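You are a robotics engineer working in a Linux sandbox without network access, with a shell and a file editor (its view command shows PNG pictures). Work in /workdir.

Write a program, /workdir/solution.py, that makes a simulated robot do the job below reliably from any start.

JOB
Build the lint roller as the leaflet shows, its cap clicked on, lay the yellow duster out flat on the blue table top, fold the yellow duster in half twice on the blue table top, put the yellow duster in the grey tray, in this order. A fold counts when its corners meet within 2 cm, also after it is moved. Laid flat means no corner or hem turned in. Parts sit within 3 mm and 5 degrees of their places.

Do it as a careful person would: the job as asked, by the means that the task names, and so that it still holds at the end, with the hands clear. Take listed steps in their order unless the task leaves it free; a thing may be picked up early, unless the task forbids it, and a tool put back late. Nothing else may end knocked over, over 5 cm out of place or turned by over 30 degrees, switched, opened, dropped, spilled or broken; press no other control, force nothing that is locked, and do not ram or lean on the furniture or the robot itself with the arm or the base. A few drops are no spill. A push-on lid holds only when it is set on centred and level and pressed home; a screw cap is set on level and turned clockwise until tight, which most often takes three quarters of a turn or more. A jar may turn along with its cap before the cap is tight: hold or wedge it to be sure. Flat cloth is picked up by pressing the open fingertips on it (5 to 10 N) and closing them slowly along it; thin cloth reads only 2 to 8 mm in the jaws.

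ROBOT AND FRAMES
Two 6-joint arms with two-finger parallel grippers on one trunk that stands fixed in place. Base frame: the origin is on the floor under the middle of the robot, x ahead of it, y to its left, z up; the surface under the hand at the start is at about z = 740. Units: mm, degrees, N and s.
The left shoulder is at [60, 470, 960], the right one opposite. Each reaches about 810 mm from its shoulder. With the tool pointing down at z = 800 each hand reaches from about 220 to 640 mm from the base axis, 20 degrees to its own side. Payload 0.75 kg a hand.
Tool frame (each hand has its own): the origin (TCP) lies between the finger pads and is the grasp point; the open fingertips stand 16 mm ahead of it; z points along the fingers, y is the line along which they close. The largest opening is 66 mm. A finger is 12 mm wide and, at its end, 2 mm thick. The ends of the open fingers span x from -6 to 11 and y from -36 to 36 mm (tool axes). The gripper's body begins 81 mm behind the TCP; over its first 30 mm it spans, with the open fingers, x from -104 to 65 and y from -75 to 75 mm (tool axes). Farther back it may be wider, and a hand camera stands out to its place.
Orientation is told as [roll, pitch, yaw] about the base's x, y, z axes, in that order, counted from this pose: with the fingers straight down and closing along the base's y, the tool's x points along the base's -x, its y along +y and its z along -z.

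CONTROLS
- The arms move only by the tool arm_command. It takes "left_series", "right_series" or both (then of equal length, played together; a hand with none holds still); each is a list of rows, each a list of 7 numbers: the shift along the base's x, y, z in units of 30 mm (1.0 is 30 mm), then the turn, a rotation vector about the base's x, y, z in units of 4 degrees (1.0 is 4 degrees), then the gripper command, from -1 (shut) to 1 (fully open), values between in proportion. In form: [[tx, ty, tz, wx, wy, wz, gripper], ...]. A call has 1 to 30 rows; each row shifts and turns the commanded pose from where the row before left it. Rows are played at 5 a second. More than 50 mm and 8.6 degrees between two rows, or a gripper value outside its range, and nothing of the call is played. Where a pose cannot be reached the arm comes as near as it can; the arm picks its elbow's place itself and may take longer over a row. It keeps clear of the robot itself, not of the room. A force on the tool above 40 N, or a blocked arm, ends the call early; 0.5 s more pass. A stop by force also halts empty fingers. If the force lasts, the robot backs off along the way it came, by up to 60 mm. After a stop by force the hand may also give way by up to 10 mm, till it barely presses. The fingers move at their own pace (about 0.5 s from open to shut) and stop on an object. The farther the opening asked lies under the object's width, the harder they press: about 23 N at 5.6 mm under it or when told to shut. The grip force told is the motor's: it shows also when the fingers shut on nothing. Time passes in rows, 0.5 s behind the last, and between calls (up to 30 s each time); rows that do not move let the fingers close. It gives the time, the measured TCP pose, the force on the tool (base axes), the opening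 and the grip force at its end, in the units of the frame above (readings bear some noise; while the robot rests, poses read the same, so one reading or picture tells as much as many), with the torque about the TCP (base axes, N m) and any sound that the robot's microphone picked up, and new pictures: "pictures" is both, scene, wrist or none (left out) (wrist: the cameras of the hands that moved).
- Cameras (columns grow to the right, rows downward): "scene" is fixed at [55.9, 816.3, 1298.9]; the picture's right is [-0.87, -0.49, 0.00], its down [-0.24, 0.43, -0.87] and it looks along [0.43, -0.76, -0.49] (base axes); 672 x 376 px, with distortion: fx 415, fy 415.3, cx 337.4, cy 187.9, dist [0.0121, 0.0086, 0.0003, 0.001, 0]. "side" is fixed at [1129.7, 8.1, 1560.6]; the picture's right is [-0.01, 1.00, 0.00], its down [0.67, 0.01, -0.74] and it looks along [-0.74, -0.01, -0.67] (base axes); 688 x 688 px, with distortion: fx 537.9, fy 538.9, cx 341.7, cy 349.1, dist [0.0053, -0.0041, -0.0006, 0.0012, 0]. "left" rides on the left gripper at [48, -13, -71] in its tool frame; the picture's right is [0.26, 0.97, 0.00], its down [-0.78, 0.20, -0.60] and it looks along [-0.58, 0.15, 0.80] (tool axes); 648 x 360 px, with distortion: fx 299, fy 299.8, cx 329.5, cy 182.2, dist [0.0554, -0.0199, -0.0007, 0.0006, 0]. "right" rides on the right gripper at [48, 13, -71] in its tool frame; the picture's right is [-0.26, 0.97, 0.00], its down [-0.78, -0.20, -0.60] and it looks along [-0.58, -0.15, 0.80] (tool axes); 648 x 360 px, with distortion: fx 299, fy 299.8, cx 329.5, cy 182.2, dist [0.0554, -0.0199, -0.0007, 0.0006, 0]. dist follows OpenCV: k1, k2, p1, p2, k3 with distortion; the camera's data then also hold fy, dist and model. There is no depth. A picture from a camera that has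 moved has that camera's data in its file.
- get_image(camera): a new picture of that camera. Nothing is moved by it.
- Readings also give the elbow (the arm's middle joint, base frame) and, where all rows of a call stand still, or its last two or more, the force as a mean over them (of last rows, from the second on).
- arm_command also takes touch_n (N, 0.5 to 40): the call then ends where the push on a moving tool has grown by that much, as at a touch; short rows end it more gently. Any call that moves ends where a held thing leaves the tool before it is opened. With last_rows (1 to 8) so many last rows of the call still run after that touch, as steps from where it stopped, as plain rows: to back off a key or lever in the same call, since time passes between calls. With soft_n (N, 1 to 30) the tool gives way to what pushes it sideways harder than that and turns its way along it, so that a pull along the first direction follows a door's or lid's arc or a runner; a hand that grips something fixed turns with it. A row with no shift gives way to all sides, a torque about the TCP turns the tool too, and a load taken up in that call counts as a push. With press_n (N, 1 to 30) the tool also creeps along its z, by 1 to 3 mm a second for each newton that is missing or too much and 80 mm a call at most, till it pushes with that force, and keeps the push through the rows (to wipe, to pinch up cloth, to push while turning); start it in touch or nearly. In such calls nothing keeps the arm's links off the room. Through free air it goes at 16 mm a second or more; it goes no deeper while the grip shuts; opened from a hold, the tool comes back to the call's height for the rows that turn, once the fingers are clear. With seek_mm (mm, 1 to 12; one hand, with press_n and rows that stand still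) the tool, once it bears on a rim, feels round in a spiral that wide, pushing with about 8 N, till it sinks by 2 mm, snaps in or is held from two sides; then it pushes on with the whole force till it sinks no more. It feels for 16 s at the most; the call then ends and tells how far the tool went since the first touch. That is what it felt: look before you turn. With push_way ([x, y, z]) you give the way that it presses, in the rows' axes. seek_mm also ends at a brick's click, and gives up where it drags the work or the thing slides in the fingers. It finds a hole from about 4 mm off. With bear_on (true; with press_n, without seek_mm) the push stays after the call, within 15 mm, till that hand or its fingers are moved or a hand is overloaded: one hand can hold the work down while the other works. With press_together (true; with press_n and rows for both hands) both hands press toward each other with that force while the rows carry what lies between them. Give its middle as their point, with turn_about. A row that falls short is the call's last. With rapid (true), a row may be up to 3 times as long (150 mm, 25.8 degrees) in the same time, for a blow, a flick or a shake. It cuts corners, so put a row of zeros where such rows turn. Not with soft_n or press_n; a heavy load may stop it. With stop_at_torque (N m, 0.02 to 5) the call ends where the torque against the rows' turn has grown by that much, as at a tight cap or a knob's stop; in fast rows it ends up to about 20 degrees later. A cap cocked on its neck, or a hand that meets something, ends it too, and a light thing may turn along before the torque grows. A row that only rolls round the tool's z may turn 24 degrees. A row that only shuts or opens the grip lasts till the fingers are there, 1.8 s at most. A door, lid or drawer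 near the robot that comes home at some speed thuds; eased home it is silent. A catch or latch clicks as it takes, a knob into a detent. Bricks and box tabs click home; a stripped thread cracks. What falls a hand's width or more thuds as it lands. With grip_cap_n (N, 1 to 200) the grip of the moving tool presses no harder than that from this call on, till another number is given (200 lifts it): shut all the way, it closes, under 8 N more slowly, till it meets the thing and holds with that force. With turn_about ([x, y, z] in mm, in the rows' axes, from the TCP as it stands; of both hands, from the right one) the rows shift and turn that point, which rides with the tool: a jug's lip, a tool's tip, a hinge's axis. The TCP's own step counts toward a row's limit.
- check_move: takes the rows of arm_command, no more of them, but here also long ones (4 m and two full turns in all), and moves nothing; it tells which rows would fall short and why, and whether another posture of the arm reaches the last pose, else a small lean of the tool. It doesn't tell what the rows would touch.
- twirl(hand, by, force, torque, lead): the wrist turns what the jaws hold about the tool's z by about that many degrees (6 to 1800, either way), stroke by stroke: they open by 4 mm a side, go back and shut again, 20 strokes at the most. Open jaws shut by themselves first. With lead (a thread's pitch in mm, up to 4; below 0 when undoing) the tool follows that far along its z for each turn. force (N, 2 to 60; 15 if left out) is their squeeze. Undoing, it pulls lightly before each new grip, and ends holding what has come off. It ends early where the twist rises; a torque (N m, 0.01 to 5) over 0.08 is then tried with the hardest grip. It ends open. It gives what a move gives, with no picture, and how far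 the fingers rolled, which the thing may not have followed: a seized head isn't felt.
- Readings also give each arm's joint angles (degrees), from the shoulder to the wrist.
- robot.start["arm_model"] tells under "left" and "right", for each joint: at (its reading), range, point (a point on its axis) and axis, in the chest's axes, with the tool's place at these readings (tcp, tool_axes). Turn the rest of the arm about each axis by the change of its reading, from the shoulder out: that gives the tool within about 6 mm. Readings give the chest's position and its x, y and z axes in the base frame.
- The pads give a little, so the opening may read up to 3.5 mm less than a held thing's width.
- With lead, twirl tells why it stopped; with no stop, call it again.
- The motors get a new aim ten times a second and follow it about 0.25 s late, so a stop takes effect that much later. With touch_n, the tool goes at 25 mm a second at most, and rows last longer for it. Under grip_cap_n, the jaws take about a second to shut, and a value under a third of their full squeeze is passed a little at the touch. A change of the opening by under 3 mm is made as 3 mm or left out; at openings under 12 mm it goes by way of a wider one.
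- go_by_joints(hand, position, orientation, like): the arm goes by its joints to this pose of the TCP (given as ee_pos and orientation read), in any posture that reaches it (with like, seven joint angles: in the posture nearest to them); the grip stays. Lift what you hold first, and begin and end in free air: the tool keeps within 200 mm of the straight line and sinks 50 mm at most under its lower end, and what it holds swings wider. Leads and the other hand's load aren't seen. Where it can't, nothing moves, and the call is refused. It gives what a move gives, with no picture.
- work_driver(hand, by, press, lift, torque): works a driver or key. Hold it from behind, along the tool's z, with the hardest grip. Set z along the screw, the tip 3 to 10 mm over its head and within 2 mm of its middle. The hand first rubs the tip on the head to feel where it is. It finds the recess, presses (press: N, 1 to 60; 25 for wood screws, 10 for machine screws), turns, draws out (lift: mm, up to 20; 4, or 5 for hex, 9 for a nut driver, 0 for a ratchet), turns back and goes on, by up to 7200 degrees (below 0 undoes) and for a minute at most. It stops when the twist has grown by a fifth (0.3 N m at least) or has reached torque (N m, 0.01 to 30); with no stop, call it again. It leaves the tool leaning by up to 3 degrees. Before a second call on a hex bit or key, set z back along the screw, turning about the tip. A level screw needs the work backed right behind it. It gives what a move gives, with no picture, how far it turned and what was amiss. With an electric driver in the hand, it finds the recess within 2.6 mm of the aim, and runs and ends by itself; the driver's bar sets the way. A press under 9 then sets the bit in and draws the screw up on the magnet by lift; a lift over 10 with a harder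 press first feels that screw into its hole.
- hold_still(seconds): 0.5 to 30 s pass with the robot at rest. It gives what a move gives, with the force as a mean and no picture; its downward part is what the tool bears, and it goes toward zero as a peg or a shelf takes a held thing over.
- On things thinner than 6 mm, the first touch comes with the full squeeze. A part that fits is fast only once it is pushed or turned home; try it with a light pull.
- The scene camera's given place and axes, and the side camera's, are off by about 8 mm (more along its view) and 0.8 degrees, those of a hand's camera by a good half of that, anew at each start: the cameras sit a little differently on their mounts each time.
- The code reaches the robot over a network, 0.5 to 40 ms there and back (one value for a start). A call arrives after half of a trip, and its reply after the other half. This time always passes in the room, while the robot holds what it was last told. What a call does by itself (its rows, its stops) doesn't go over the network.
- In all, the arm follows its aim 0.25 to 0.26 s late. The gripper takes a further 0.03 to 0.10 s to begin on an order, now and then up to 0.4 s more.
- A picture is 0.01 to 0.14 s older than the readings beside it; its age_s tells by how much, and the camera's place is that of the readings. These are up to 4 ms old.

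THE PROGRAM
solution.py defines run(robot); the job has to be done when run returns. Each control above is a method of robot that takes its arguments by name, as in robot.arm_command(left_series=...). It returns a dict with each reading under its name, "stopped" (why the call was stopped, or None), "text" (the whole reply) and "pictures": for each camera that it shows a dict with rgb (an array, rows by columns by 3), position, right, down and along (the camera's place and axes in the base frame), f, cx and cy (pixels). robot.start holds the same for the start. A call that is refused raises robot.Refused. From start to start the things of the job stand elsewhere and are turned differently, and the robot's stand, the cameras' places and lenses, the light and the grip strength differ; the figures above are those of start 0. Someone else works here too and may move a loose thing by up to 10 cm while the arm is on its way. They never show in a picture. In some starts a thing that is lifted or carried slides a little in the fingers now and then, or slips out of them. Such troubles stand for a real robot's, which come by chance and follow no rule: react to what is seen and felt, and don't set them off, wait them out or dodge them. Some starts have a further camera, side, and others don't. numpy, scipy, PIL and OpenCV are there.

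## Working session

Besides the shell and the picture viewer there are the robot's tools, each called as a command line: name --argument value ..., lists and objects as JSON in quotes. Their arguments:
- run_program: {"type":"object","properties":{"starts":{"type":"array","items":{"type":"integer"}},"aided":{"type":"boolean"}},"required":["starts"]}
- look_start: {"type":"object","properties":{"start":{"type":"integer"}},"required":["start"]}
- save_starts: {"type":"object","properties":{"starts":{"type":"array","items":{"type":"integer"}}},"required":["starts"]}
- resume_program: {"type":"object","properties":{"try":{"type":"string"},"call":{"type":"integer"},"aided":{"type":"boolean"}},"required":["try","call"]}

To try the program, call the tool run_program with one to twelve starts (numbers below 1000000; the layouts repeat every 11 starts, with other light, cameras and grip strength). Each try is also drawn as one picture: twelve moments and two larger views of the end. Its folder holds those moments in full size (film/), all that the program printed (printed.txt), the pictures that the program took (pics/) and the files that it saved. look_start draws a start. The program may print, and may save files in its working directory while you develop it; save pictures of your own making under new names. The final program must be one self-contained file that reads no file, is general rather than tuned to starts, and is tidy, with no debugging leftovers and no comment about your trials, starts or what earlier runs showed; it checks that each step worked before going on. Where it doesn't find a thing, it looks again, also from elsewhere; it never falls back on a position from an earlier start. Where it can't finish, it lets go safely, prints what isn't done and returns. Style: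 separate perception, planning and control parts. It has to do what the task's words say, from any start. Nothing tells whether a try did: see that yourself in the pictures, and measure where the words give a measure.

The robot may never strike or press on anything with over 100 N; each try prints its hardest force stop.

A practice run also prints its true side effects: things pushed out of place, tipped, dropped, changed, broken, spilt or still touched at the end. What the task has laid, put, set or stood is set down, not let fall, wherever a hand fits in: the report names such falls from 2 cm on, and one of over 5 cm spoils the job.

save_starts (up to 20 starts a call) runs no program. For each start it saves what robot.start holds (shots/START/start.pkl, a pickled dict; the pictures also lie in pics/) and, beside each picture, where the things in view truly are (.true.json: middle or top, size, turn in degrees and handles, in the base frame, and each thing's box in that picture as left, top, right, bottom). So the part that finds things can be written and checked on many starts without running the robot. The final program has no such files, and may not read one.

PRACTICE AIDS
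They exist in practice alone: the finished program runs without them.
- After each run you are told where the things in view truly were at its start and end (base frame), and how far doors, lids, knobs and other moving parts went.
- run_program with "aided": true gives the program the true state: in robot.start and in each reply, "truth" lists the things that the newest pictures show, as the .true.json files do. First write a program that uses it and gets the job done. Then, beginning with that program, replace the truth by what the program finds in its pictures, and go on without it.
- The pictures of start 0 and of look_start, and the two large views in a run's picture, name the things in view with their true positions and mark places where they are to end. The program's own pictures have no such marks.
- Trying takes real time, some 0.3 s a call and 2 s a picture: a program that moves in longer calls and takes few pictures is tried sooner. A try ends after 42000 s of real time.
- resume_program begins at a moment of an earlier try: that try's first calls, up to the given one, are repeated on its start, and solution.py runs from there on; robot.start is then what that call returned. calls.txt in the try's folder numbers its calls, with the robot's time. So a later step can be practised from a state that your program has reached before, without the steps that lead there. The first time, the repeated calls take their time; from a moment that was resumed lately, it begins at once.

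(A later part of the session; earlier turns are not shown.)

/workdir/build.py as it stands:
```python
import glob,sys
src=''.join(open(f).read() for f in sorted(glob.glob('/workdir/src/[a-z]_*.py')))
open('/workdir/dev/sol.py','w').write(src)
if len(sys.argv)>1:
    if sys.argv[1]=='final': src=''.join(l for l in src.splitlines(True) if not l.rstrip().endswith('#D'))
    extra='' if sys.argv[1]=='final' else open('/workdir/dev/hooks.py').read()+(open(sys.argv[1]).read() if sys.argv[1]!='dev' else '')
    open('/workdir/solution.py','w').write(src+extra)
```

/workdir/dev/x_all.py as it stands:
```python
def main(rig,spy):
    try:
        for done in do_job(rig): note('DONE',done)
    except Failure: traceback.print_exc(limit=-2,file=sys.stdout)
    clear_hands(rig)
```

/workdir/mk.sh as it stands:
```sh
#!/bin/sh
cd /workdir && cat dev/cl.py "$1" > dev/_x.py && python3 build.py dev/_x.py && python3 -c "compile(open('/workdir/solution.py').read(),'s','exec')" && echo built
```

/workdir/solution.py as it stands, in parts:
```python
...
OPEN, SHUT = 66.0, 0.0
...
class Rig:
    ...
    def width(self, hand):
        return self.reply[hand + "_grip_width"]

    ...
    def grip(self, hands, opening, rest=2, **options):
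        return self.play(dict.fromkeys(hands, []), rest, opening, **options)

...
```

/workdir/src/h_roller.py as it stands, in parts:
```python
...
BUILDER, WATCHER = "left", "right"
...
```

run_program --starts '[64,65,66,67,68,69,70,71,72,73,74,75]' --aided true

```text
start 64: the program ran to its end; ended at 117 s after 49 calls; force stops 0; side effects: none; picture: runs/106_start64/film.png
truly, at the start (base frame, mm): roller drum middle [344.0, 177.0, 784.0], turned -156.0 degrees; bearing ring middle [303.0, 370.0, 746.0], turned -155.0 degrees; fresh lint roll middle [278.0, -59.0, 790.0], turned -131.0 degrees; roller cover middle [270.0, 251.0, 802.0], turned 89.0 degrees; roller end cap middle [423.0, 366.0, 749.0], turned 129.0 degrees; yellow duster middle [507.0, -85.0, 758.0], its own corners [[542.0, 35.0, 759.0], [503.0, -64.0, 741.0], [428.0, -197.0, 741.0], [565.0, -73.0, 797.0]], 20% lying open; blue table top top [560.0, -95.0, 740.0], turned -90.0 degrees; tray top [390.0, -440.0, 744.0], turned -90.0 degrees; lint roller handle middle [490.0, 175.0, 849.0], turned -90.0 degrees; grey tray middle [390.0, -440.0, 755.0], turned -90.0 degrees; leaflet middle [710.0, 187.0, 873.0], turned -89.0 degrees
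truly, at the end (base frame, mm): roller drum middle [344.0, 177.0, 784.0], turned -156.0 degrees; bearing ring middle [303.0, 370.0, 746.0], turned -155.0 degrees; fresh lint roll middle [278.0, -59.0, 790.0], turned -131.0 degrees; roller cover middle [270.0, 251.0, 802.0], turned 89.0 degrees; roller end cap middle [423.0, 366.0, 749.0], turned 129.0 degrees; yellow duster middle [507.0, -85.0, 758.0], its own corners [[542.0, 35.0, 759.0], [503.0, -64.0, 741.0], [428.0, -197.0, 741.0], [565.0, -73.0, 797.0]], 20% lying open; blue table top top [560.0, -95.0, 740.0], turned -90.0 degrees; tray top [390.0, -440.0, 744.0], turned -90.0 degrees; lint roller handle middle [490.0, 175.0, 849.0], turned -90.0 degrees; grey tray middle [390.0, -440.0, 755.0], turned -90.0 degrees; leaflet middle [710.0, 187.0, 873.0], turned -89.0 degrees

start 65: the program ran to its end; ended at 81 s after 39 calls; force stops 0; side effects: none; picture: runs/106_start65/film.png
truly, at the start (base frame, mm): roller drum middle [400.0, 141.0, 784.0], turned -29.0 degrees; bearing ring middle [391.0, 42.0, 746.0], turned 112.0 degrees; fresh lint roll middle [481.0, 116.0, 790.0], turned 69.0 degrees; roller cover middle [302.0, 302.0, 802.0], turned -10.0 degrees; roller end cap middle [328.0, 136.0, 749.0], turned -124.0 degrees; yellow duster middle [462.0, -98.0, 761.0], its own corners [[515.0, 9.0, 756.0], [451.0, -92.0, 741.0], [358.0, -149.0, 741.0], [531.0, -105.0, 769.0]], 19% lying open; blue table top top [560.0, -45.0, 740.0], turned -90.0 degrees; tray top [390.0, -390.0, 744.0], turned -90.0 degrees; lint roller handle middle [490.0, 225.0, 849.0], turned -90.0 degrees
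truly, at the end (base frame, mm): roller drum middle [400.0, 141.0, 784.0], turned -29.0 degrees; bearing ring middle [391.0, 42.0, 746.0], turned 112.0 degrees; fresh lint roll middle [481.0, 116.0, 790.0], turned 69.0 degrees; roller cover middle [302.0, 302.0, 802.0], turned -10.0 degrees; roller end cap middle [328.0, 136.0, 749.0], turned -124.0 degrees; yellow duster middle [462.0, -98.0, 761.0], its own corners [[515.0, 9.0, 756.0], [451.0, -92.0, 741.0], [358.0, -149.0, 741.0], [531.0, -105.0, 769.0]], 19% lying open; blue table top top [560.0, -45.0, 740.0], turned -90.0 degrees; tray top [390.0, -390.0, 744.0], turned -90.0 degrees; lint roller handle middle [490.0, 225.0, 849.0], turned -90.0 degrees; grey tray middle [390.0, -390.0, 755.0], turned -90.0 degrees; leaflet middle [692.0, 302.0, 873.0], turned -102.0 degrees

start 66: the program ran to its end; ended at 82 s after 40 calls; force stops 0; side effects: none; picture: runs/106_start66/film.png
truly, at the start (base frame, mm): roller drum middle [359.0, 143.0, 784.0], turned 127.0 degrees; bearing ring middle [234.0, 122.0, 746.0], turned 3.0 degrees; fresh lint roll middle [332.0, 284.0, 790.0], turned -126.0 degrees; roller cover middle [460.0, 396.0, 802.0], turned -13.0 degrees; roller end cap middle [259.0, 361.0, 749.0], turned 2.0 degrees; yellow duster middle [444.0, -84.0, 762.0], its own corners [[485.0, 10.0, 771.0], [437.0, -81.0, 741.0], [375.0, -159.0, 743.0], [514.0, -82.0, 759.0]], 18% lying open; blue table top top [560.0, -45.0, 740.0], turned -90.0 degrees; tray top [390.0, -390.0, 744.0], turned -90.0 degrees; lint roller handle middle [490.0, 225.0, 849.0], turned -90.0 degrees; leaflet middle [701.0, 298.0, 873.0], turned -74.0 degrees
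truly, at the end (base frame, mm): roller drum middle [359.0, 143.0, 784.0], turned 127.0 degrees; bearing ring middle [234.0, 122.0, 746.0], turned 3.0 degrees; fresh lint roll middle [332.0, 284.0, 790.0], turned -126.0 degrees; roller cover middle [460.0, 396.0, 802.0], turned -13.0 degrees; roller end cap middle [259.0, 361.0, 749.0], turned 2.0 degrees; yellow duster middle [444.0, -84.0, 762.0], its own corners [[485.0, 10.0, 771.0], [437.0, -81.0, 741.0], [375.0, -159.0, 743.0], [514.0, -82.0, 759.0]], 18% lying open; blue table top top [560.0, -45.0, 740.0], turned -90.0 degrees; tray top [390.0, -390.0, 744.0], turned -90.0 degrees; lint roller handle middle [490.0, 225.0, 849.0], turned -90.0 degrees; grey tray middle [390.0, -390.0, 755.0], turned -90.0 degrees

start 67: the program ran to its end; ended at 81 s after 39 calls; force stops 0; side effects: none; picture: runs/106_start67/film.png
truly, at the start (base frame, mm): roller drum middle [360.0, 122.0, 784.0], turned -81.0 degrees; bearing ring middle [511.0, 365.0, 746.0], turned 53.0 degrees; fresh lint roll middle [301.0, 260.0, 790.0], turned 88.0 degrees; roller cover middle [377.0, 196.0, 802.0], turned 178.0 degrees; roller end cap middle [418.0, 327.0, 749.0], turned 86.0 degrees; yellow duster middle [536.0, -24.0, 763.0], its own corners [[595.0, 71.0, 746.0], [526.0, -4.0, 741.0], [431.0, -62.0, 741.0], [600.0, -45.0, 761.0]], 18% lying open; blue table top top [610.0, 5.0, 740.0], turned -90.0 degrees; tray top [440.0, -340.0, 744.0], turned -90.0 degrees; lint roller handle middle [540.0, 275.0, 849.0], turned -90.0 degrees; grey tray middle [440.0, -340.0, 755.0], turned -90.0 degrees
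truly, at the end (base frame, mm): roller drum middle [360.0, 122.0, 784.0], turned -81.0 degrees; bearing ring middle [511.0, 365.0, 746.0], turned 53.0 degrees; fresh lint roll middle [301.0, 260.0, 790.0], turned 88.0 degrees; roller cover middle [377.0, 196.0, 802.0], turned 178.0 degrees; roller end cap middle [418.0, 327.0, 749.0], turned 86.0 degrees; yellow duster middle [536.0, -24.0, 763.0], its own corners [[595.0, 71.0, 746.0], [526.0, -4.0, 741.0], [431.0, -62.0, 741.0], [600.0, -45.0, 761.0]], 18% lying open; blue table top top [610.0, 5.0, 740.0], turned -90.0 degrees; tray top [440.0, -340.0, 744.0], turned -90.0 degrees; lint roller handle middle [540.0, 275.0, 849.0], turned -90.0 degrees; leaflet middle [752.0, 322.0, 873.0], turned -79.0 degrees; grey tray middle [440.0, -340.0, 755.0], turned -90.0 degrees

start 68: the program ran to its end; ended at 82 s after 43 calls; force stops 0; side effects: none; picture: runs/106_start68/film.png
truly, at the start (base frame, mm): roller drum middle [417.0, 47.0, 784.0], turned 107.0 degrees; bearing ring middle [592.0, 145.0, 746.0], turned -58.0 degrees; fresh lint roll middle [532.0, 341.0, 790.0], turned 6.0 degrees; roller cover middle [389.0, 171.0, 802.0], turned 59.0 degrees; roller end cap middle [491.0, 131.0, 749.0], turned -148.0 degrees; yellow duster middle [489.0, -119.0, 763.0], its own corners [[559.0, -13.0, 761.0], [481.0, -103.0, 741.0], [383.0, -135.0, 741.0], [559.0, -143.0, 760.0]], 20% lying open; blue table top top [610.0, -45.0, 740.0], turned -90.0 degrees; tray top [440.0, -390.0, 744.0], turned -90.0 degrees; lint roller handle middle [540.0, 225.0, 849.0], turned -90.0 degrees
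truly, at the end (base frame, mm): roller drum middle [417.0, 47.0, 784.0], turned 107.0 degrees; bearing ring middle [592.0, 145.0, 746.0], turned -58.0 degrees; fresh lint roll middle [532.0, 341.0, 790.0], turned 6.0 degrees; roller cover middle [389.0, 171.0, 802.0], turned 59.0 degrees; roller end cap middle [491.0, 131.0, 749.0], turned -148.0 degrees; yellow duster middle [489.0, -119.0, 763.0], its own corners [[559.0, -13.0, 761.0], [481.0, -103.0, 741.0], [383.0, -135.0, 741.0], [559.0, -143.0, 760.0]], 20% lying open; blue table top top [610.0, -45.0, 740.0], turned -90.0 degrees; tray top [440.0, -390.0, 744.0], turned -90.0 degrees; lint roller handle middle [540.0, 225.0, 849.0], turned -90.0 degrees; leaflet middle [735.0, 359.0, 873.0], turned -92.0 degrees; grey tray middle [440.0, -390.0, 755.0], turned -90.0 degrees

start 69: the program ran to its end; ended at 81 s after 39 calls; force stops 0; side effects: none; picture: runs/106_start69/film.png
truly, at the start (base frame, mm): roller drum middle [322.0, 169.0, 784.0], turned -48.0 degrees; bearing ring middle [306.0, 338.0, 746.0], turned -147.0 degrees; fresh lint roll middle [402.0, 222.0, 790.0], turned 15.0 degrees; roller cover middle [610.0, 371.0, 802.0], turned -35.0 degrees; roller end cap middle [212.0, 192.0, 749.0], turned 137.0 degrees; yellow duster middle [517.0, -117.0, 762.0], its own corners [[605.0, -31.0, 768.0], [506.0, -91.0, 741.0], [398.0, -151.0, 741.0], [585.0, -128.0, 768.0]], 20% lying open; blue table top top [560.0, -45.0, 740.0], turned -90.0 degrees; tray top [390.0, -390.0, 744.0], turned -90.0 degrees; lint roller handle middle [490.0, 225.0, 849.0], turned -90.0 degrees; grey tray middle [390.0, -390.0, 755.0], turned -90.0 degrees
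truly, at the end (base frame, mm): roller drum middle [322.0, 169.0, 784.0], turned -48.0 degrees; bearing ring middle [306.0, 338.0, 746.0], turned -147.0 degrees; fresh lint roll middle [402.0, 222.0, 790.0], turned 15.0 degrees; roller cover middle [610.0, 371.0, 802.0], turned -35.0 degrees; roller end cap middle [212.0, 192.0, 749.0], turned 137.0 degrees; yellow duster middle [517.0, -117.0, 762.0], its own corners [[605.0, -31.0, 768.0], [506.0, -91.0, 741.0], [398.0, -151.0, 741.0], [585.0, -128.0, 768.0]], 20% lying open; blue table top top [560.0, -45.0, 740.0], turned -90.0 degrees; tray top [390.0, -390.0, 744.0], turned -90.0 degrees; lint roller handle middle [490.0, 225.0, 849.0], turned -90.0 degrees; grey tray middle [390.0, -390.0, 755.0], turned -90.0 degrees

start 70: the program ran to its end; ended at 79 s after 39 calls; force stops 0; side effects: none; picture: runs/106_start70/film.png
truly, at the start (base frame, mm): roller drum middle [251.0, 101.0, 784.0], turned -35.0 degrees; bearing ring middle [523.0, 111.0, 746.0], turned -113.0 degrees; fresh lint roll middle [421.0, 366.0, 790.0], turned -69.0 degrees; roller cover middle [262.0, 370.0, 802.0], turned 33.0 degrees; roller end cap middle [434.0, 210.0, 749.0], turned 3.0 degrees; yellow duster middle [494.0, -39.0, 763.0], its own corners [[543.0, 60.0, 745.0], [477.0, -35.0, 741.0], [392.0, -90.0, 742.0], [566.0, -65.0, 742.0]], 18% lying open; blue table top top [560.0, 5.0, 740.0], turned -90.0 degrees; tray top [390.0, -340.0, 744.0], turned -90.0 degrees; lint roller handle middle [490.0, 275.0, 849.0], turned -90.0 degrees; leaflet middle [713.0, 274.0, 873.0], turned -107.0 degrees; grey tray middle [390.0, -340.0, 755.0], turned -90.0 degrees
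truly, at the end (base frame, mm): roller drum middle [251.0, 101.0, 784.0], turned -35.0 degrees; bearing ring middle [523.0, 111.0, 746.0], turned -113.0 degrees; fresh lint roll middle [421.0, 366.0, 790.0], turned -69.0 degrees; roller cover middle [262.0, 370.0, 802.0], turned 33.0 degrees; roller end cap middle [434.0, 210.0, 749.0], turned 3.0 degrees; yellow duster middle [494.0, -39.0, 763.0], its own corners [[543.0, 60.0, 745.0], [477.0, -35.0, 741.0], [392.0, -90.0, 742.0], [566.0, -65.0, 742.0]], 19% lying open; blue table top top [560.0, 5.0, 740.0], turned -90.0 degrees; tray top [390.0, -340.0, 744.0], turned -90.0 degrees; lint roller handle middle [490.0, 275.0, 849.0], turned -90.0 degrees; leaflet middle [713.0, 274.0, 873.0], turned -107.0 degrees; grey tray middle [390.0, -340.0, 755.0], turned -90.0 degrees

start 71: the program ran to its end; ended at 85 s after 40 calls; force stops 0; side effects: none; picture: runs/106_start71/film.png
truly, at the start (base frame, mm): roller drum middle [413.0, 390.0, 784.0], turned 163.0 degrees; bearing ring middle [302.0, 156.0, 746.0], turned 130.0 degrees; fresh lint roll middle [336.0, 308.0, 790.0], turned -88.0 degrees; roller cover middle [456.0, 469.0, 802.0], turned -41.0 degrees; roller end cap middle [225.0, 356.0, 749.0], turned 158.0 degrees; yellow duster middle [383.0, -14.0, 761.0], its own corners [[452.0, 73.0, 748.0], [373.0, -22.0, 741.0], [281.0, -45.0, 742.0], [448.0, -35.0, 749.0]], 18% lying open; blue table top top [510.0, 5.0, 740.0], turned -90.0 degrees; tray top [340.0, -340.0, 744.0], turned -90.0 degrees; lint roller handle middle [440.0, 275.0, 849.0], turned -90.0 degrees; leaflet middle [637.0, 366.0, 873.0], turned -99.0 degrees; grey tray middle [340.0, -340.0, 755.0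], turned -90.0 degrees
truly, at the end (base frame, mm): roller drum middle [413.0, 390.0, 784.0], turned 163.0 degrees; bearing ring middle [302.0, 156.0, 746.0], turned 130.0 degrees; fresh lint roll middle [336.0, 308.0, 790.0], turned -88.0 degrees; roller cover middle [456.0, 469.0, 802.0], turned -41.0 degrees; roller end cap middle [225.0, 356.0, 749.0], turned 158.0 degrees; yellow duster middle [383.0, -14.0, 761.0], its own corners [[452.0, 73.0, 748.0], [373.0, -22.0, 741.0], [281.0, -45.0, 742.0], [448.0, -35.0, 749.0]], 18% lying open; blue table top top [510.0, 5.0, 740.0], turned -90.0 degrees; tray top [340.0, -340.0, 744.0], turned -90.0 degrees; lint roller handle middle [440.0, 275.0, 849.0], turned -90.0 degrees; grey tray middle [340.0, -340.0, 755.0], turned -90.0 degrees; leaflet middle [637.0, 366.0, 873.0], turned -99.0 degrees

start 72: the program ran to its end; ended at 80 s after 40 calls; force stops 0; side effects: none; picture: runs/106_start72/film.png
truly, at the start (base frame, mm): roller drum middle [306.0, 225.0, 784.0], turned -10.0 degrees; bearing ring middle [315.0, 154.0, 746.0], turned 12.0 degrees; fresh lint roll middle [294.0, 307.0, 790.0], turned 143.0 degrees; roller cover middle [383.0, 344.0, 802.0], turned 117.0 degrees; roller end cap middle [458.0, 108.0, 749.0], turned -11.0 degrees; yellow duster middle [422.0, -101.0, 760.0], its own corners [[473.0, -1.0, 754.0], [415.0, -100.0, 741.0], [336.0, -178.0, 741.0], [451.0, -89.0, 790.0]], 18% lying open; blue table top top [510.0, -45.0, 740.0], turned -90.0 degrees; tray top [340.0, -390.0, 744.0], turned -90.0 degrees; lint roller handle middle [440.0, 225.0, 849.0], turned -90.0 degrees; grey tray middle [340.0, -390.0, 755.0], turned -90.0 degrees
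truly, at the end (base frame, mm): roller drum middle [306.0, 225.0, 784.0], turned -10.0 degrees; bearing ring middle [315.0, 154.0, 746.0], turned 12.0 degrees; fresh lint roll middle [294.0, 307.0, 790.0], turned 143.0 degrees; roller cover middle [383.0, 344.0, 802.0], turned 117.0 degrees; roller end cap middle [458.0, 108.0, 749.0], turned -11.0 degrees; yellow duster middle [422.0, -101.0, 760.0], its own corners [[473.0, -1.0, 754.0], [415.0, -100.0, 741.0], [336.0, -178.0, 741.0], [451.0, -89.0, 790.0]], 18% lying open; blue table top top [510.0, -45.0, 740.0], turned -90.0 degrees; tray top [340.0, -390.0, 744.0], turned -90.0 degrees; lint roller handle middle [440.0, 225.0, 849.0], turned -90.0 degrees; grey tray middle [340.0, -390.0, 755.0], turned -90.0 degrees; leaflet middle [651.0, 322.0, 873.0], turned -74.0 degrees

start 73: the program ran to its end; ended at 80 s after 39 calls; force stops 0; side effects: none; picture: runs/106_start73/film.png
truly, at the start (base frame, mm): roller drum middle [394.0, 209.0, 784.0], turned 146.0 degrees; bearing ring middle [357.0, 27.0, 746.0], turned -159.0 degrees; fresh lint roll middle [316.0, 329.0, 790.0], turned -138.0 degrees; roller cover middle [491.0, 236.0, 802.0], turned -123.0 degrees; roller end cap middle [293.0, 104.0, 749.0], turned -70.0 degrees; yellow duster middle [516.0, -216.0, 761.0], its own corners [[553.0, -104.0, 762.0], [509.0, -210.0, 741.0], [432.0, -316.0, 741.0], [584.0, -200.0, 750.0]], 18% lying open; blue table top top [560.0, -145.0, 740.0], turned -90.0 degrees; tray top [390.0, -490.0, 744.0], turned -90.0 degrees; lint roller handle middle [490.0, 125.0, 849.0], turned -90.0 degrees; leaflet middle [684.0, 126.0, 873.0], turned -88.0 degrees
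truly, at the end (base frame, mm): roller drum middle [394.0, 209.0, 784.0], turned 146.0 degrees; bearing ring middle [357.0, 27.0, 746.0], turned -159.0 degrees; fresh lint roll middle [316.0, 329.0, 790.0], turned -138.0 degrees; roller cover middle [491.0, 236.0, 802.0], turned -123.0 degrees; roller end cap middle [293.0, 104.0, 749.0], turned -70.0 degrees; yellow duster middle [516.0, -216.0, 761.0], its own corners [[553.0, -104.0, 762.0], [509.0, -210.0, 741.0], [432.0, -316.0, 741.0], [584.0, -200.0, 750.0]], 18% lying open; blue table top top [560.0, -145.0, 740.0], turned -90.0 degrees; tray top [390.0, -490.0, 744.0], turned -90.0 degrees; lint roller handle middle [490.0, 125.0, 849.0], turned -90.0 degrees; leaflet middle [684.0, 126.0, 873.0], turned -88.0 degrees; grey tray middle [390.0, -490.0, 755.0], turned -90.0 degrees

start 74: the program ran to its end; ended at 81 s after 39 calls; force stops 0; side effects: none; picture: runs/106_start74/film.png
truly, at the start (base frame, mm): roller drum middle [483.0, 105.0, 784.0], turned 107.0 degrees; bearing ring middle [421.0, 382.0, 746.0], turned 118.0 degrees; fresh lint roll middle [259.0, 358.0, 790.0], turned 22.0 degrees; roller cover middle [397.0, 261.0, 802.0], turned -131.0 degrees; roller end cap middle [393.0, 124.0, 749.0], turned -100.0 degrees; yellow duster middle [448.0, -138.0, 758.0], its own corners [[474.0, -24.0, 763.0], [438.0, -124.0, 741.0], [386.0, -263.0, 741.0], [515.0, -126.0, 773.0]], 18% lying open; blue table top top [560.0, -95.0, 740.0], turned -90.0 degrees; tray top [390.0, -440.0, 744.0], turned -90.0 degrees; lint roller handle middle [490.0, 175.0, 849.0], turned -90.0 degrees; grey tray middle [390.0, -440.0, 755.0], turned -90.0 degrees
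truly, at the end (base frame, mm): roller drum middle [483.0, 105.0, 784.0], turned 107.0 degrees; bearing ring middle [421.0, 382.0, 746.0], turned 118.0 degrees; fresh lint roll middle [259.0, 358.0, 790.0], turned 22.0 degrees; roller cover middle [397.0, 261.0, 802.0], turned -131.0 degrees; roller end cap middle [393.0, 124.0, 749.0], turned -100.0 degrees; yellow duster middle [448.0, -138.0, 758.0], its own corners [[474.0, -24.0, 763.0], [438.0, -124.0, 741.0], [386.0, -263.0, 741.0], [515.0, -126.0, 773.0]], 18% lying open; blue table top top [560.0, -95.0, 740.0], turned -90.0 degrees; tray top [390.0, -440.0, 744.0], turned -90.0 degrees; lint roller handle middle [490.0, 175.0, 849.0], turned -90.0 degrees; grey tray middle [390.0, -440.0, 755.0], turned -90.0 degrees; leaflet middle [778.0, 169.0, 873.0], turned -87.0 degrees

start 75: the program ran to its end; ended at 117 s after 50 calls; force stops 0; side effects: none; picture: runs/106_start75/film.png
truly, at the start (base frame, mm): roller drum middle [344.0, 177.0, 784.0], turned -156.0 degrees; bearing ring middle [303.0, 370.0, 746.0], turned -155.0 degrees; fresh lint roll middle [278.0, -59.0, 790.0], turned -131.0 degrees; roller cover middle [270.0, 251.0, 802.0], turned 89.0 degrees; roller end cap middle [423.0, 366.0, 749.0], turned 129.0 degrees; yellow duster middle [507.0, -85.0, 758.0], its own corners [[542.0, 35.0, 759.0], [503.0, -64.0, 741.0], [428.0, -197.0, 741.0], [565.0, -73.0, 797.0]], 20% lying open; blue table top top [560.0, -95.0, 740.0], turned -90.0 degrees; tray top [390.0, -440.0, 744.0], turned -90.0 degrees; lint roller handle middle [490.0, 175.0, 849.0], turned -90.0 degrees; grey tray middle [390.0, -440.0, 755.0], turned -90.0 degrees; leaflet middle [710.0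, 187.0, 873.0], turned -89.0 degrees
truly, at the end (base frame, mm): roller drum middle [344.0, 177.0, 784.0], turned -156.0 degrees; bearing ring middle [303.0, 370.0, 746.0], turned -155.0 degrees; fresh lint roll middle [278.0, -59.0, 790.0], turned -131.0 degrees; roller cover middle [270.0, 251.0, 802.0], turned 89.0 degrees; roller end cap middle [423.0, 366.0, 749.0], turned 129.0 degrees; yellow duster middle [507.0, -85.0, 758.0], its own corners [[542.0, 35.0, 759.0], [503.0, -64.0, 741.0], [428.0, -197.0, 741.0], [565.0, -73.0, 797.0]], 20% lying open; blue table top top [560.0, -95.0, 740.0], turned -90.0 degrees; tray top [390.0, -440.0, 744.0], turned -90.0 degrees; lint roller handle middle [490.0, 175.0, 849.0], turned -90.0 degrees; grey tray middle [390.0, -440.0, 755.0], turned -90.0 degrees; leaflet middle [710.0, 187.0, 873.0], turned -89.0 degrees
```

```bash
cd /workdir; tail -12 runs/106_start66/out.txt; grep -n 'rig.grip(\[BUILDER\]' -r src_bak_036/h_roller.py; diff src_bak_036/h_roller.py src/h_roller.py; diff src_bak_036/g_survey.py src/g_survey.py; diff src_bak_036/f_control.py src/f_control.py
```

```text
    seated = pick(rig, name, reach_for(rig, name)) and Fitting(rig).run()
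             ~~~~^^^^^^^^^^^^^^^^^^^^^^^^^^^^^^^^^
  File "solution.py", line 1635, in pick
    rig.grip([BUILDER], (min(hold.width + 12, OPEN), hold.width - 8), rest=5, grip_cap_n=hold.squeeze)
    ~~~~~~~~^^^^^^^^^^^^^^^^^^^^^^^^^^^^^^^^^^^^^^^^^^^^^^^^^^^^^^^^^^^^^^^^^^^^^^^^^^^^^^^^^^^^^^^^^^
  File "solution.py", line 1471, in grip
    return self.play(dict.fromkeys(hands, []), rest, opening, **options)
           ~~~~~~~~~^^^^^^^^^^^^^^^^^^^^^^^^^^^^^^^^^^^^^^^^^^^^^^^^^^^^
  File "solution.py", line 1451, in play
    rows = {hand: np.repeat(r / np.r_[[parts] * 6, 1], parts, 0).tolist() for hand, r in rows.items()}
                            ~~^~~~~~~~~~~~~~~~~~~~~~~
ValueError: operands could not be broadcast together with shapes (5,8) (7,) 
54:    rig.grip([BUILDER], (min(hold.width + 12, OPEN), hold.width - 8), rest=5, grip_cap_n=hold.squeeze)
55:    rig.grip([BUILDER], SHUT)
67:    rig.grip([BUILDER], (rig.width(BUILDER), min(rig.width(BUILDER) + 18, OPEN)), rest=3, grip_cap_n=200)
34,35c34,37
<     for hand in hands:
<         rig.travel(hand, PARKED[hand], opening=OPEN)
---
>     """Take the hands out of the way; one that the other arm has held up goes on afterward."""
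>     for hand in 2 * list(hands):
>         if norm(rig.pose(hand).p - PARKED[hand].p) > 45 or rig.openings[hand] != OPEN:
>             rig.travel(hand, PARKED[hand], opening=OPEN)
37c37,40
<     def _rows(self, hand, path, count, opening):
---
>     def torque(self, hand):
>         return np.array(self.reply[hand + "_ft_torque"])
> 
>     def _rows(self, hand, path, count, opening, gradually):
47,48c50,51
<         first, last = np.broadcast_to(self.openings[hand] if opening is None else opening, 2)
<         self.openings[hand] = last
---
>         last = self.openings[hand] = self.openings[hand] if opening is None else opening
>         first = self.width(hand) if gradually else last
52c55
<     def play(self, paths, rest=1, opening=None, **options):
---
>     def play(self, paths, rest=1, opening=None, gradually=False, **options):
55c58
<         opening is what the fingers go to: one width, or one for the first and one for the last row.
---
>         The fingers go to the opening at once, or gradually over all the rows.
58c61
<         rows = {hand: self._rows(hand, path, count, opening) for hand, path in paths.items()}
---
>         rows = {hand: self._rows(hand, path, count, opening, gradually) for hand, path in paths.items()}
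84c87
<         """Go to a pose that may be far off, clear of the things on the table."""
---
>         """Go to a pose that may be far off, clear of the things on the table. Returns why it was stopped, if it was."""
87,88c90,96
<         path = plan_route(self.scene, arm, self.pose(hand), goal, points, 28.0 if held else 38.0)
<         return self.play({hand: path}, **options)
---
>         for _ in range(3):
>             path = plan_route(self.scene, arm, self.pose(hand), goal, points, 28.0 if held else 38.0)
>             stopped = self.play({hand: path}, **options)
>             if stopped or norm(self.pose(hand).p - goal.p) < 35:
>                 break
>             note('travel short',hand,self.pose(hand).p,goal.p) #D
>         return stopped
95c103
<             if norm(self.tips(h)-stops[h][-1].p)>22: note('SHORT',h,self.tips(h),stops[h][-1].p,self.reply['text'][:200]) #D
---
>             if norm(self.tips(h)-stops[h][-1].p)>22: note('SHORT',h,self.tips(h),stops[h][-1].p) #D
```

```bash
cd /workdir; python3 - <<'E'
import sys; sys.path.insert(0,'dev'); from ed import *
sub('h_roller.py','''    rig.grip([BUILDER], (min(hold.width + 12, OPEN), hold.width - 8), rest=5, grip_cap_n=hold.squeeze)
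''','''    rig.grip([BUILDER], min(hold.width + 12, OPEN), 1, grip_cap_n=hold.squeeze)
    rig.grip([BUILDER], hold.width - 8, 5, gradually=True)
''')
sub('h_roller.py','''rig.grip([BUILDER], (rig.width(BUILDER), min(rig.width(BUILDER) + 18, OPEN)), rest=3, grip_cap_n=200)''','''rig.grip([BUILDER], min(rig.width(BUILDER) + 18, OPEN), 3, gradually=True, grip_cap_n=200)''')
E
cat > dev/names.py <<'E'
import ast,builtins,symtable,sys,re
src=open('/workdir/solution.py').read(); top=symtable.symtable(src,'s','exec')
defined={s.get_name() for s in top.get_symbols() if s.is_assigned() or s.is_imported() or s.is_namespace()}|set(dir(builtins))
used=set()
def walk(t):
    for s in t.get_symbols():
        if s.is_referenced() and (s.is_global() or t is top):
            used.add(s.get_name())
            if s.get_name() not in defined: print('undefined',s.get_name(),'in',t.get_name())
        if t.get_type()=='function' and s.is_local() and not s.is_referenced() and not s.is_parameter() and s.get_name()!='_' and '-u' in sys.argv:
            if not any(s.get_name() in [x.get_name() for x in c.get_symbols()] for c in t.get_children()): print('unused local',s.get_name(),t.get_name())
    for c in t.get_children(): walk(c)
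walk(top)
if '-u' in sys.argv:
    print('unused',sorted(defined-used-set(dir(builtins))))
    tree=ast.parse(src); attrs={n.attr for n in ast.walk(tree) if isinstance(n,ast.Attribute) and isinstance(n.ctx,ast.Load)}
    print('unused methods',[f.name for c in tree.body if isinstance(c,ast.ClassDef) for f in c.body if isinstance(f,ast.FunctionDef) and f.name not in attrs and f.name[:2]!='__'])
E
python3 build.py final; python3 dev/names.py -u; grep -n 'opening=(\|, (min' src/*.py; ./mk.sh dev/x_all.py; python3 dev/names.py; rm -rf runs/106_*
```

```text
unused local side finger_blocks
unused local place outline
unused local side find_line
unused local width blocks
unused local azimuth plan_pinch
unused local picked plan_lead
unused local axes scooping
unused local along grip_line
unused local way landing_line
unused local across can_fold_strip
unused local miss can_fold_strip
unused local lines pinwheel
unused local side pinwheel
unused local first play
unused local more touch_down
unused local places unload
unused local stop_for both
unused local nearer lay_flat
unused local stops turn_strip
unused local starts sweep_off
unused local ahead sweep_off
unused local turn turn_packet
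unused ['cache', 'radius_of', 'run']
unused methods ['on_level']
built
```

run_program --starts '[64,65,66,67,68,69,70,71,72,73,74,75]' --aided true

```text
start 64: the program ran to its end; ended at 1604 s after 1042 calls; force stops 0; side effects: none; picture: runs/107_start64/film.png
truly, at the start (base frame, mm): roller drum middle [344.0, 177.0, 784.0], turned -156.0 degrees; bearing ring middle [303.0, 370.0, 746.0], turned -155.0 degrees; fresh lint roll middle [278.0, -59.0, 790.0], turned -131.0 degrees; roller cover middle [270.0, 251.0, 802.0], turned 89.0 degrees; roller end cap middle [423.0, 366.0, 749.0], turned 129.0 degrees; yellow duster middle [507.0, -85.0, 758.0], its own corners [[542.0, 35.0, 759.0], [503.0, -64.0, 741.0], [428.0, -197.0, 741.0], [565.0, -73.0, 797.0]], 20% lying open; blue table top top [560.0, -95.0, 740.0], turned -90.0 degrees; tray top [390.0, -440.0, 744.0], turned -90.0 degrees; lint roller handle middle [490.0, 175.0, 849.0], turned -90.0 degrees; grey tray middle [390.0, -440.0, 755.0], turned -90.0 degrees; leaflet middle [710.0, 187.0, 873.0], turned -89.0 degrees
truly, at the end (base frame, mm): roller cover middle [491.0, 174.0, 903.0], turned 176.0 degrees; yellow duster middle [349.0, -128.0, 756.0], its own corners [[398.0, 32.0, 741.0], [400.0, -253.0, 747.0], [360.0, -281.0, 744.0], [385.0, -13.0, 745.0]], 27% lying open; blue table top top [560.0, -95.0, 740.0], turned -90.0 degrees; tray top [390.0, -440.0, 744.0], turned -90.0 degrees; grey tray middle [390.0, -440.0, 755.0], turned -90.0 degrees; lint roller handle middle [490.0, 175.0, 849.0], turned -92.0 degrees

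start 65: the program ran to its end; ended at 1393 s after 906 calls; force stops 0; side effects: none; picture: runs/107_start65/film.png
truly, at the start (base frame, mm): roller drum middle [400.0, 141.0, 784.0], turned -29.0 degrees; bearing ring middle [391.0, 42.0, 746.0], turned 112.0 degrees; fresh lint roll middle [481.0, 116.0, 790.0], turned 69.0 degrees; roller cover middle [302.0, 302.0, 802.0], turned -10.0 degrees; roller end cap middle [328.0, 136.0, 749.0], turned -124.0 degrees; yellow duster middle [462.0, -98.0, 761.0], its own corners [[515.0, 9.0, 756.0], [451.0, -92.0, 741.0], [358.0, -149.0, 741.0], [531.0, -105.0, 769.0]], 19% lying open; blue table top top [560.0, -45.0, 740.0], turned -90.0 degrees; tray top [390.0, -390.0, 744.0], turned -90.0 degrees; lint roller handle middle [490.0, 225.0, 849.0], turned -90.0 degrees
truly, at the end (base frame, mm): roller cover middle [491.0, 224.0, 903.0], turned 90.0 degrees; yellow duster middle [476.0, -97.0, 752.0], its own corners [[467.0, 70.0, 751.0], [421.0, -226.0, 750.0], [469.0, -177.0, 766.0], [488.0, 16.0, 747.0]], 26% lying open; blue table top top [560.0, -45.0, 740.0], turned -90.0 degrees; tray top [390.0, -390.0, 744.0], turned -90.0 degrees; grey tray middle [390.0, -390.0, 755.0], turned -90.0 degrees; lint roller handle middle [490.0, 225.0, 849.0], turned -89.0 degrees

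start 66: the program ran to its end; ended at 1486 s after 1001 calls; force stops 0; side effects: none; picture: runs/107_start66/film.png
truly, at the start (base frame, mm): roller drum middle [359.0, 143.0, 784.0], turned 127.0 degrees; bearing ring middle [234.0, 122.0, 746.0], turned 3.0 degrees; fresh lint roll middle [332.0, 284.0, 790.0], turned -126.0 degrees; roller cover middle [460.0, 396.0, 802.0], turned -13.0 degrees; roller end cap middle [259.0, 361.0, 749.0], turned 2.0 degrees; yellow duster middle [444.0, -84.0, 762.0], its own corners [[485.0, 10.0, 771.0], [437.0, -81.0, 741.0], [375.0, -159.0, 743.0], [514.0, -82.0, 759.0]], 18% lying open; blue table top top [560.0, -45.0, 740.0], turned -90.0 degrees; tray top [390.0, -390.0, 744.0], turned -90.0 degrees; lint roller handle middle [490.0, 225.0, 849.0], turned -90.0 degrees; leaflet middle [701.0, 298.0, 873.0], turned -74.0 degrees
truly, at the end (base frame, mm): roller cover middle [490.0, 223.0, 903.0], turned 53.0 degrees; yellow duster middle [388.0, -49.0, 747.0], its own corners [[379.0, 110.0, 749.0], [381.0, 127.0, 748.0], [396.0, -213.0, 741.0], [383.0, -235.0, 756.0]], 27% lying open; blue table top top [560.0, -45.0, 740.0], turned -90.0 degrees; tray top [390.0, -390.0, 744.0], turned -90.0 degrees; grey tray middle [390.0, -390.0, 755.0], turned -90.0 degrees; lint roller handle middle [490.0, 225.0, 849.0], turned -92.0 degrees

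start 67: the program ran to its end; ended at 1605 s after 1040 calls; force stops 0; side effects: none; picture: runs/107_start67/film.png
truly, at the start (base frame, mm): roller drum middle [360.0, 122.0, 784.0], turned -81.0 degrees; bearing ring middle [511.0, 365.0, 746.0], turned 53.0 degrees; fresh lint roll middle [301.0, 260.0, 790.0], turned 88.0 degrees; roller cover middle [377.0, 196.0, 802.0], turned 178.0 degrees; roller end cap middle [418.0, 327.0, 749.0], turned 86.0 degrees; yellow duster middle [536.0, -24.0, 763.0], its own corners [[595.0, 71.0, 746.0], [526.0, -4.0, 741.0], [431.0, -62.0, 741.0], [600.0, -45.0, 761.0]], 18% lying open; blue table top top [610.0, 5.0, 740.0], turned -90.0 degrees; tray top [440.0, -340.0, 744.0], turned -90.0 degrees; lint roller handle middle [540.0, 275.0, 849.0], turned -90.0 degrees; grey tray middle [440.0, -340.0, 755.0], turned -90.0 degrees
truly, at the end (base frame, mm): roller cover middle [540.0, 276.0, 903.0], turned -94.0 degrees; yellow duster middle [411.0, -20.0, 751.0], its own corners [[410.0, 139.0, 754.0], [435.0, -152.0, 741.0], [412.0, -200.0, 741.0], [424.0, 135.0, 741.0]], 24% lying open; blue table top top [610.0, 5.0, 740.0], turned -90.0 degrees; tray top [440.0, -340.0, 744.0], turned -90.0 degrees; grey tray middle [440.0, -340.0, 755.0], turned -90.0 degrees; lint roller handle middle [540.0, 275.0, 849.0], turned -88.0 degrees

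start 68: the program ran to its end; ended at 1865 s after 1304 calls; force stops 0; side effects: none; picture: runs/107_start68/film.png
truly, at the start (base frame, mm): roller drum middle [417.0, 47.0, 784.0], turned 107.0 degrees; bearing ring middle [592.0, 145.0, 746.0], turned -58.0 degrees; fresh lint roll middle [532.0, 341.0, 790.0], turned 6.0 degrees; roller cover middle [389.0, 171.0, 802.0], turned 59.0 degrees; roller end cap middle [491.0, 131.0, 749.0], turned -148.0 degrees; yellow duster middle [489.0, -119.0, 763.0], its own corners [[559.0, -13.0, 761.0], [481.0, -103.0, 741.0], [383.0, -135.0, 741.0], [559.0, -143.0, 760.0]], 20% lying open; blue table top top [610.0, -45.0, 740.0], turned -90.0 degrees; tray top [440.0, -390.0, 744.0], turned -90.0 degrees; lint roller handle middle [540.0, 225.0, 849.0], turned -90.0 degrees
truly, at the end (base frame, mm): roller cover middle [541.0, 225.0, 903.0], turned 118.0 degrees; yellow duster middle [436.0, -377.0, 748.0], its own corners [[348.0, -290.0, 756.0], [350.0, -295.0, 750.0], [352.0, -293.0, 745.0], [357.0, -306.0, 757.0]], 26% lying open; blue table top top [610.0, -45.0, 740.0], turned -90.0 degrees; tray top [440.0, -390.0, 744.0], turned -90.0 degrees; grey tray middle [440.0, -390.0, 755.0], turned -90.0 degrees; lint roller handle middle [540.0, 225.0, 849.0], turned -92.0 degrees

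start 69: the program ran to its end; ended at 1466 s after 976 calls; force stops 0; side effects: none; picture: runs/107_start69/film.png
truly, at the start (base frame, mm): roller drum middle [322.0, 169.0, 784.0], turned -48.0 degrees; bearing ring middle [306.0, 338.0, 746.0], turned -147.0 degrees; fresh lint roll middle [402.0, 222.0, 790.0], turned 15.0 degrees; roller cover middle [610.0, 371.0, 802.0], turned -35.0 degrees; roller end cap middle [212.0, 192.0, 749.0], turned 137.0 degrees; yellow duster middle [517.0, -117.0, 762.0], its own corners [[605.0, -31.0, 768.0], [506.0, -91.0, 741.0], [398.0, -151.0, 741.0], [585.0, -128.0, 768.0]], 20% lying open; blue table top top [560.0, -45.0, 740.0], turned -90.0 degrees; tray top [390.0, -390.0, 744.0], turned -90.0 degrees; lint roller handle middle [490.0, 225.0, 849.0], turned -90.0 degrees; grey tray middle [390.0, -390.0, 755.0], turned -90.0 degrees
truly, at the end (base frame, mm): roller cover middle [491.0, 224.0, 903.0], turned -5.0 degrees; yellow duster middle [375.0, -63.0, 751.0], its own corners [[371.0, 126.0, 741.0], [369.0, -201.0, 768.0], [383.0, -240.0, 741.0], [391.0, 89.0, 747.0]], 26% lying open; blue table top top [560.0, -45.0, 740.0], turned -90.0 degrees; tray top [390.0, -390.0, 744.0], turned -90.0 degrees; grey tray middle [390.0, -390.0, 755.0], turned -90.0 degrees; lint roller handle middle [490.0, 225.0, 849.0], turned -87.0 degrees

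start 70: the program ran to its end; ended at 1723 s after 1176 calls; force stops 0; side effects: none; picture: runs/107_start70/film.png
truly, at the start (base frame, mm): roller drum middle [251.0, 101.0, 784.0], turned -35.0 degrees; bearing ring middle [523.0, 111.0, 746.0], turned -113.0 degrees; fresh lint roll middle [421.0, 366.0, 790.0], turned -69.0 degrees; roller cover middle [262.0, 370.0, 802.0], turned 33.0 degrees; roller end cap middle [434.0, 210.0, 749.0], turned 3.0 degrees; yellow duster middle [494.0, -39.0, 763.0], its own corners [[543.0, 60.0, 745.0], [477.0, -35.0, 741.0], [392.0, -90.0, 742.0], [566.0, -65.0, 742.0]], 18% lying open; blue table top top [560.0, 5.0, 740.0], turned -90.0 degrees; tray top [390.0, -340.0, 744.0], turned -90.0 degrees; lint roller handle middle [490.0, 275.0, 849.0], turned -90.0 degrees; leaflet middle [713.0, 274.0, 873.0], turned -107.0 degrees; grey tray middle [390.0, -340.0, 755.0], turned -90.0 degrees
truly, at the end (base frame, mm): roller cover middle [490.0, 274.0, 903.0], turned 137.0 degrees; yellow duster middle [378.0, -5.0, 748.0], its own corners [[384.0, 225.0, 743.0], [300.0, -1.0, 741.0], [390.0, -197.0, 774.0], [416.0, -8.0, 747.0]], 37% lying open; blue table top top [560.0, 5.0, 740.0], turned -90.0 degrees; tray top [390.0, -340.0, 744.0], turned -90.0 degrees; grey tray middle [390.0, -340.0, 755.0], turned -90.0 degrees; lint roller handle middle [490.0, 275.0, 849.0], turned -94.0 degrees

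start 71: the program ran to its end; ended at 485 s after 368 calls; force stops 0; side effects: none; picture: runs/107_start71/film.png
truly, at the start (base frame, mm): roller drum middle [413.0, 390.0, 784.0], turned 163.0 degrees; bearing ring middle [302.0, 156.0, 746.0], turned 130.0 degrees; fresh lint roll middle [336.0, 308.0, 790.0], turned -88.0 degrees; roller cover middle [456.0, 469.0, 802.0], turned -41.0 degrees; roller end cap middle [225.0, 356.0, 749.0], turned 158.0 degrees; yellow duster middle [383.0, -14.0, 761.0], its own corners [[452.0, 73.0, 748.0], [373.0, -22.0, 741.0], [281.0, -45.0, 742.0], [448.0, -35.0, 749.0]], 18% lying open; blue table top top [510.0, 5.0, 740.0], turned -90.0 degrees; tray top [340.0, -340.0, 744.0], turned -90.0 degrees; lint roller handle middle [440.0, 275.0, 849.0], turned -90.0 degrees; leaflet middle [637.0, 366.0, 873.0], turned -99.0 degrees; grey tray middle [340.0, -340.0, 755.0], turned -90.0 degrees
truly, at the end (base frame, mm): roller drum middle [440.0, 275.0, 897.0], turned 124.0 degrees; bearing ring middle [441.0, 275.0, 847.0], turned -70.0 degrees; fresh lint roll middle [439.0, 274.0, 891.0], turned -16.0 degrees; roller cover middle [441.0, 273.0, 903.0], turned 15.0 degrees; roller end cap middle [440.0, 275.0, 951.0], turned -67.0 degrees; yellow duster middle [383.0, -14.0, 761.0], its own corners [[452.0, 73.0, 748.0], [373.0, -22.0, 741.0], [281.0, -45.0, 742.0], [448.0, -35.0, 749.0]], 18% lying open; blue table top top [510.0, 5.0, 740.0], turned -90.0 degrees; tray top [340.0, -340.0, 744.0], turned -90.0 degrees; grey tray middle [340.0, -340.0, 755.0], turned -90.0 degrees; lint roller handle middle [440.0, 275.0, 849.0], turned -89.0 degrees; leaflet middle [637.0, 366.0, 873.0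], turned -99.0 degrees

start 72: the program ran to its end; ended at 1745 s after 1226 calls; force stops 0; side effects: none; picture: runs/107_start72/film.png
truly, at the start (base frame, mm): roller drum middle [306.0, 225.0, 784.0], turned -10.0 degrees; bearing ring middle [315.0, 154.0, 746.0], turned 12.0 degrees; fresh lint roll middle [294.0, 307.0, 790.0], turned 143.0 degrees; roller cover middle [383.0, 344.0, 802.0], turned 117.0 degrees; roller end cap middle [458.0, 108.0, 749.0], turned -11.0 degrees; yellow duster middle [422.0, -101.0, 760.0], its own corners [[473.0, -1.0, 754.0], [415.0, -100.0, 741.0], [336.0, -178.0, 741.0], [451.0, -89.0, 790.0]], 18% lying open; blue table top top [510.0, -45.0, 740.0], turned -90.0 degrees; tray top [340.0, -390.0, 744.0], turned -90.0 degrees; lint roller handle middle [440.0, 225.0, 849.0], turned -90.0 degrees; grey tray middle [340.0, -390.0, 755.0], turned -90.0 degrees
truly, at the end (base frame, mm): roller cover middle [438.0, 224.0, 903.0], turned -168.0 degrees; yellow duster middle [367.0, -70.0, 747.0], its own corners [[370.0, -249.0, 741.0], [370.0, 105.0, 741.0], [353.0, 110.0, 751.0], [368.0, -227.0, 749.0]], 27% lying open; blue table top top [510.0, -45.0, 740.0], turned -90.0 degrees; tray top [340.0, -390.0, 744.0], turned -90.0 degrees; grey tray middle [340.0, -390.0, 755.0], turned -90.0 degrees; lint roller handle middle [440.0, 225.0, 849.0], turned -91.0 degrees

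start 73: the program ran to its end; ended at 1644 s after 1121 calls; force stops 0; side effects: none; picture: runs/107_start73/film.png
truly, at the start (base frame, mm): roller drum middle [394.0, 209.0, 784.0], turned 146.0 degrees; bearing ring middle [357.0, 27.0, 746.0], turned -159.0 degrees; fresh lint roll middle [316.0, 329.0, 790.0], turned -138.0 degrees; roller cover middle [491.0, 236.0, 802.0], turned -123.0 degrees; roller end cap middle [293.0, 104.0, 749.0], turned -70.0 degrees; yellow duster middle [516.0, -216.0, 761.0], its own corners [[553.0, -104.0, 762.0], [509.0, -210.0, 741.0], [432.0, -316.0, 741.0], [584.0, -200.0, 750.0]], 18% lying open; blue table top top [560.0, -145.0, 740.0], turned -90.0 degrees; tray top [390.0, -490.0, 744.0], turned -90.0 degrees; lint roller handle middle [490.0, 125.0, 849.0], turned -90.0 degrees; leaflet middle [684.0, 126.0, 873.0], turned -88.0 degrees
truly, at the end (base frame, mm): roller cover middle [489.0, 125.0, 903.0], turned -97.0 degrees; yellow duster middle [388.0, -106.0, 756.0], its own corners [[364.0, -33.0, 756.0], [403.0, -12.0, 741.0], [384.0, -241.0, 741.0], [346.0, -253.0, 743.0]], 23% lying open; blue table top top [560.0, -145.0, 740.0], turned -90.0 degrees; tray top [390.0, -490.0, 744.0], turned -90.0 degrees; grey tray middle [390.0, -490.0, 755.0], turned -90.0 degrees

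start 74: the program ran to its end; ended at 1620 s after 1077 calls; force stops 0; side effects: none; picture: runs/107_start74/film.png
truly, at the start (base frame, mm): roller drum middle [483.0, 105.0, 784.0], turned 107.0 degrees; bearing ring middle [421.0, 382.0, 746.0], turned 118.0 degrees; fresh lint roll middle [259.0, 358.0, 790.0], turned 22.0 degrees; roller cover middle [397.0, 261.0, 802.0], turned -131.0 degrees; roller end cap middle [393.0, 124.0, 749.0], turned -100.0 degrees; yellow duster middle [448.0, -138.0, 758.0], its own corners [[474.0, -24.0, 763.0], [438.0, -124.0, 741.0], [386.0, -263.0, 741.0], [515.0, -126.0, 773.0]], 18% lying open; blue table top top [560.0, -95.0, 740.0], turned -90.0 degrees; tray top [390.0, -440.0, 744.0], turned -90.0 degrees; lint roller handle middle [490.0, 175.0, 849.0], turned -90.0 degrees; grey tray middle [390.0, -440.0, 755.0], turned -90.0 degrees
truly, at the end (base frame, mm): roller cover middle [490.0, 174.0, 903.0], turned -55.0 degrees; yellow duster middle [320.0, -287.0, 763.0], its own corners [[381.0, -215.0, 746.0], [331.0, -193.0, 741.0], [348.0, -179.0, 741.0], [366.0, -217.0, 755.0]], 17% lying open; blue table top top [560.0, -95.0, 740.0], turned -90.0 degrees; tray top [390.0, -440.0, 744.0], turned -90.0 degrees; grey tray middle [390.0, -440.0, 755.0], turned -90.0 degrees; lint roller handle middle [490.0, 175.0, 849.0], turned -90.0 degrees

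start 75: the program ran to its end; ended at 1857 s after 1232 calls; force stops 0; side effects: none; picture: runs/107_start75/film.png
truly, at the start (base frame, mm): roller drum middle [344.0, 177.0, 784.0], turned -156.0 degrees; bearing ring middle [303.0, 370.0, 746.0], turned -155.0 degrees; fresh lint roll middle [278.0, -59.0, 790.0], turned -131.0 degrees; roller cover middle [270.0, 251.0, 802.0], turned 89.0 degrees; roller end cap middle [423.0, 366.0, 749.0], turned 129.0 degrees; yellow duster middle [507.0, -85.0, 758.0], its own corners [[542.0, 35.0, 759.0], [503.0, -64.0, 741.0], [428.0, -197.0, 741.0], [565.0, -73.0, 797.0]], 20% lying open; blue table top top [560.0, -95.0, 740.0], turned -90.0 degrees; tray top [390.0, -440.0, 744.0], turned -90.0 degrees; lint roller handle middle [490.0, 175.0, 849.0], turned -90.0 degrees; grey tray middle [390.0, -440.0, 755.0], turned -90.0 degrees; leaflet middle [710.0, 187.0, 873.0], turned -89.0 degrees
truly, at the end (base frame, mm): roller cover middle [490.0, 174.0, 903.0], turned 176.0 degrees; yellow duster middle [379.0, -83.0, 754.0], its own corners [[408.0, -307.0, 759.0], [422.0, -102.0, 741.0], [409.0, 105.0, 754.0], [331.0, -95.0, 757.0]], 25% lying open; blue table top top [560.0, -95.0, 740.0], turned -90.0 degrees; tray top [390.0, -440.0, 744.0], turned -90.0 degrees; grey tray middle [390.0, -440.0, 755.0], turned -90.0 degrees; lint roller handle middle [490.0, 175.0, 849.0], turned -91.0 degrees
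```

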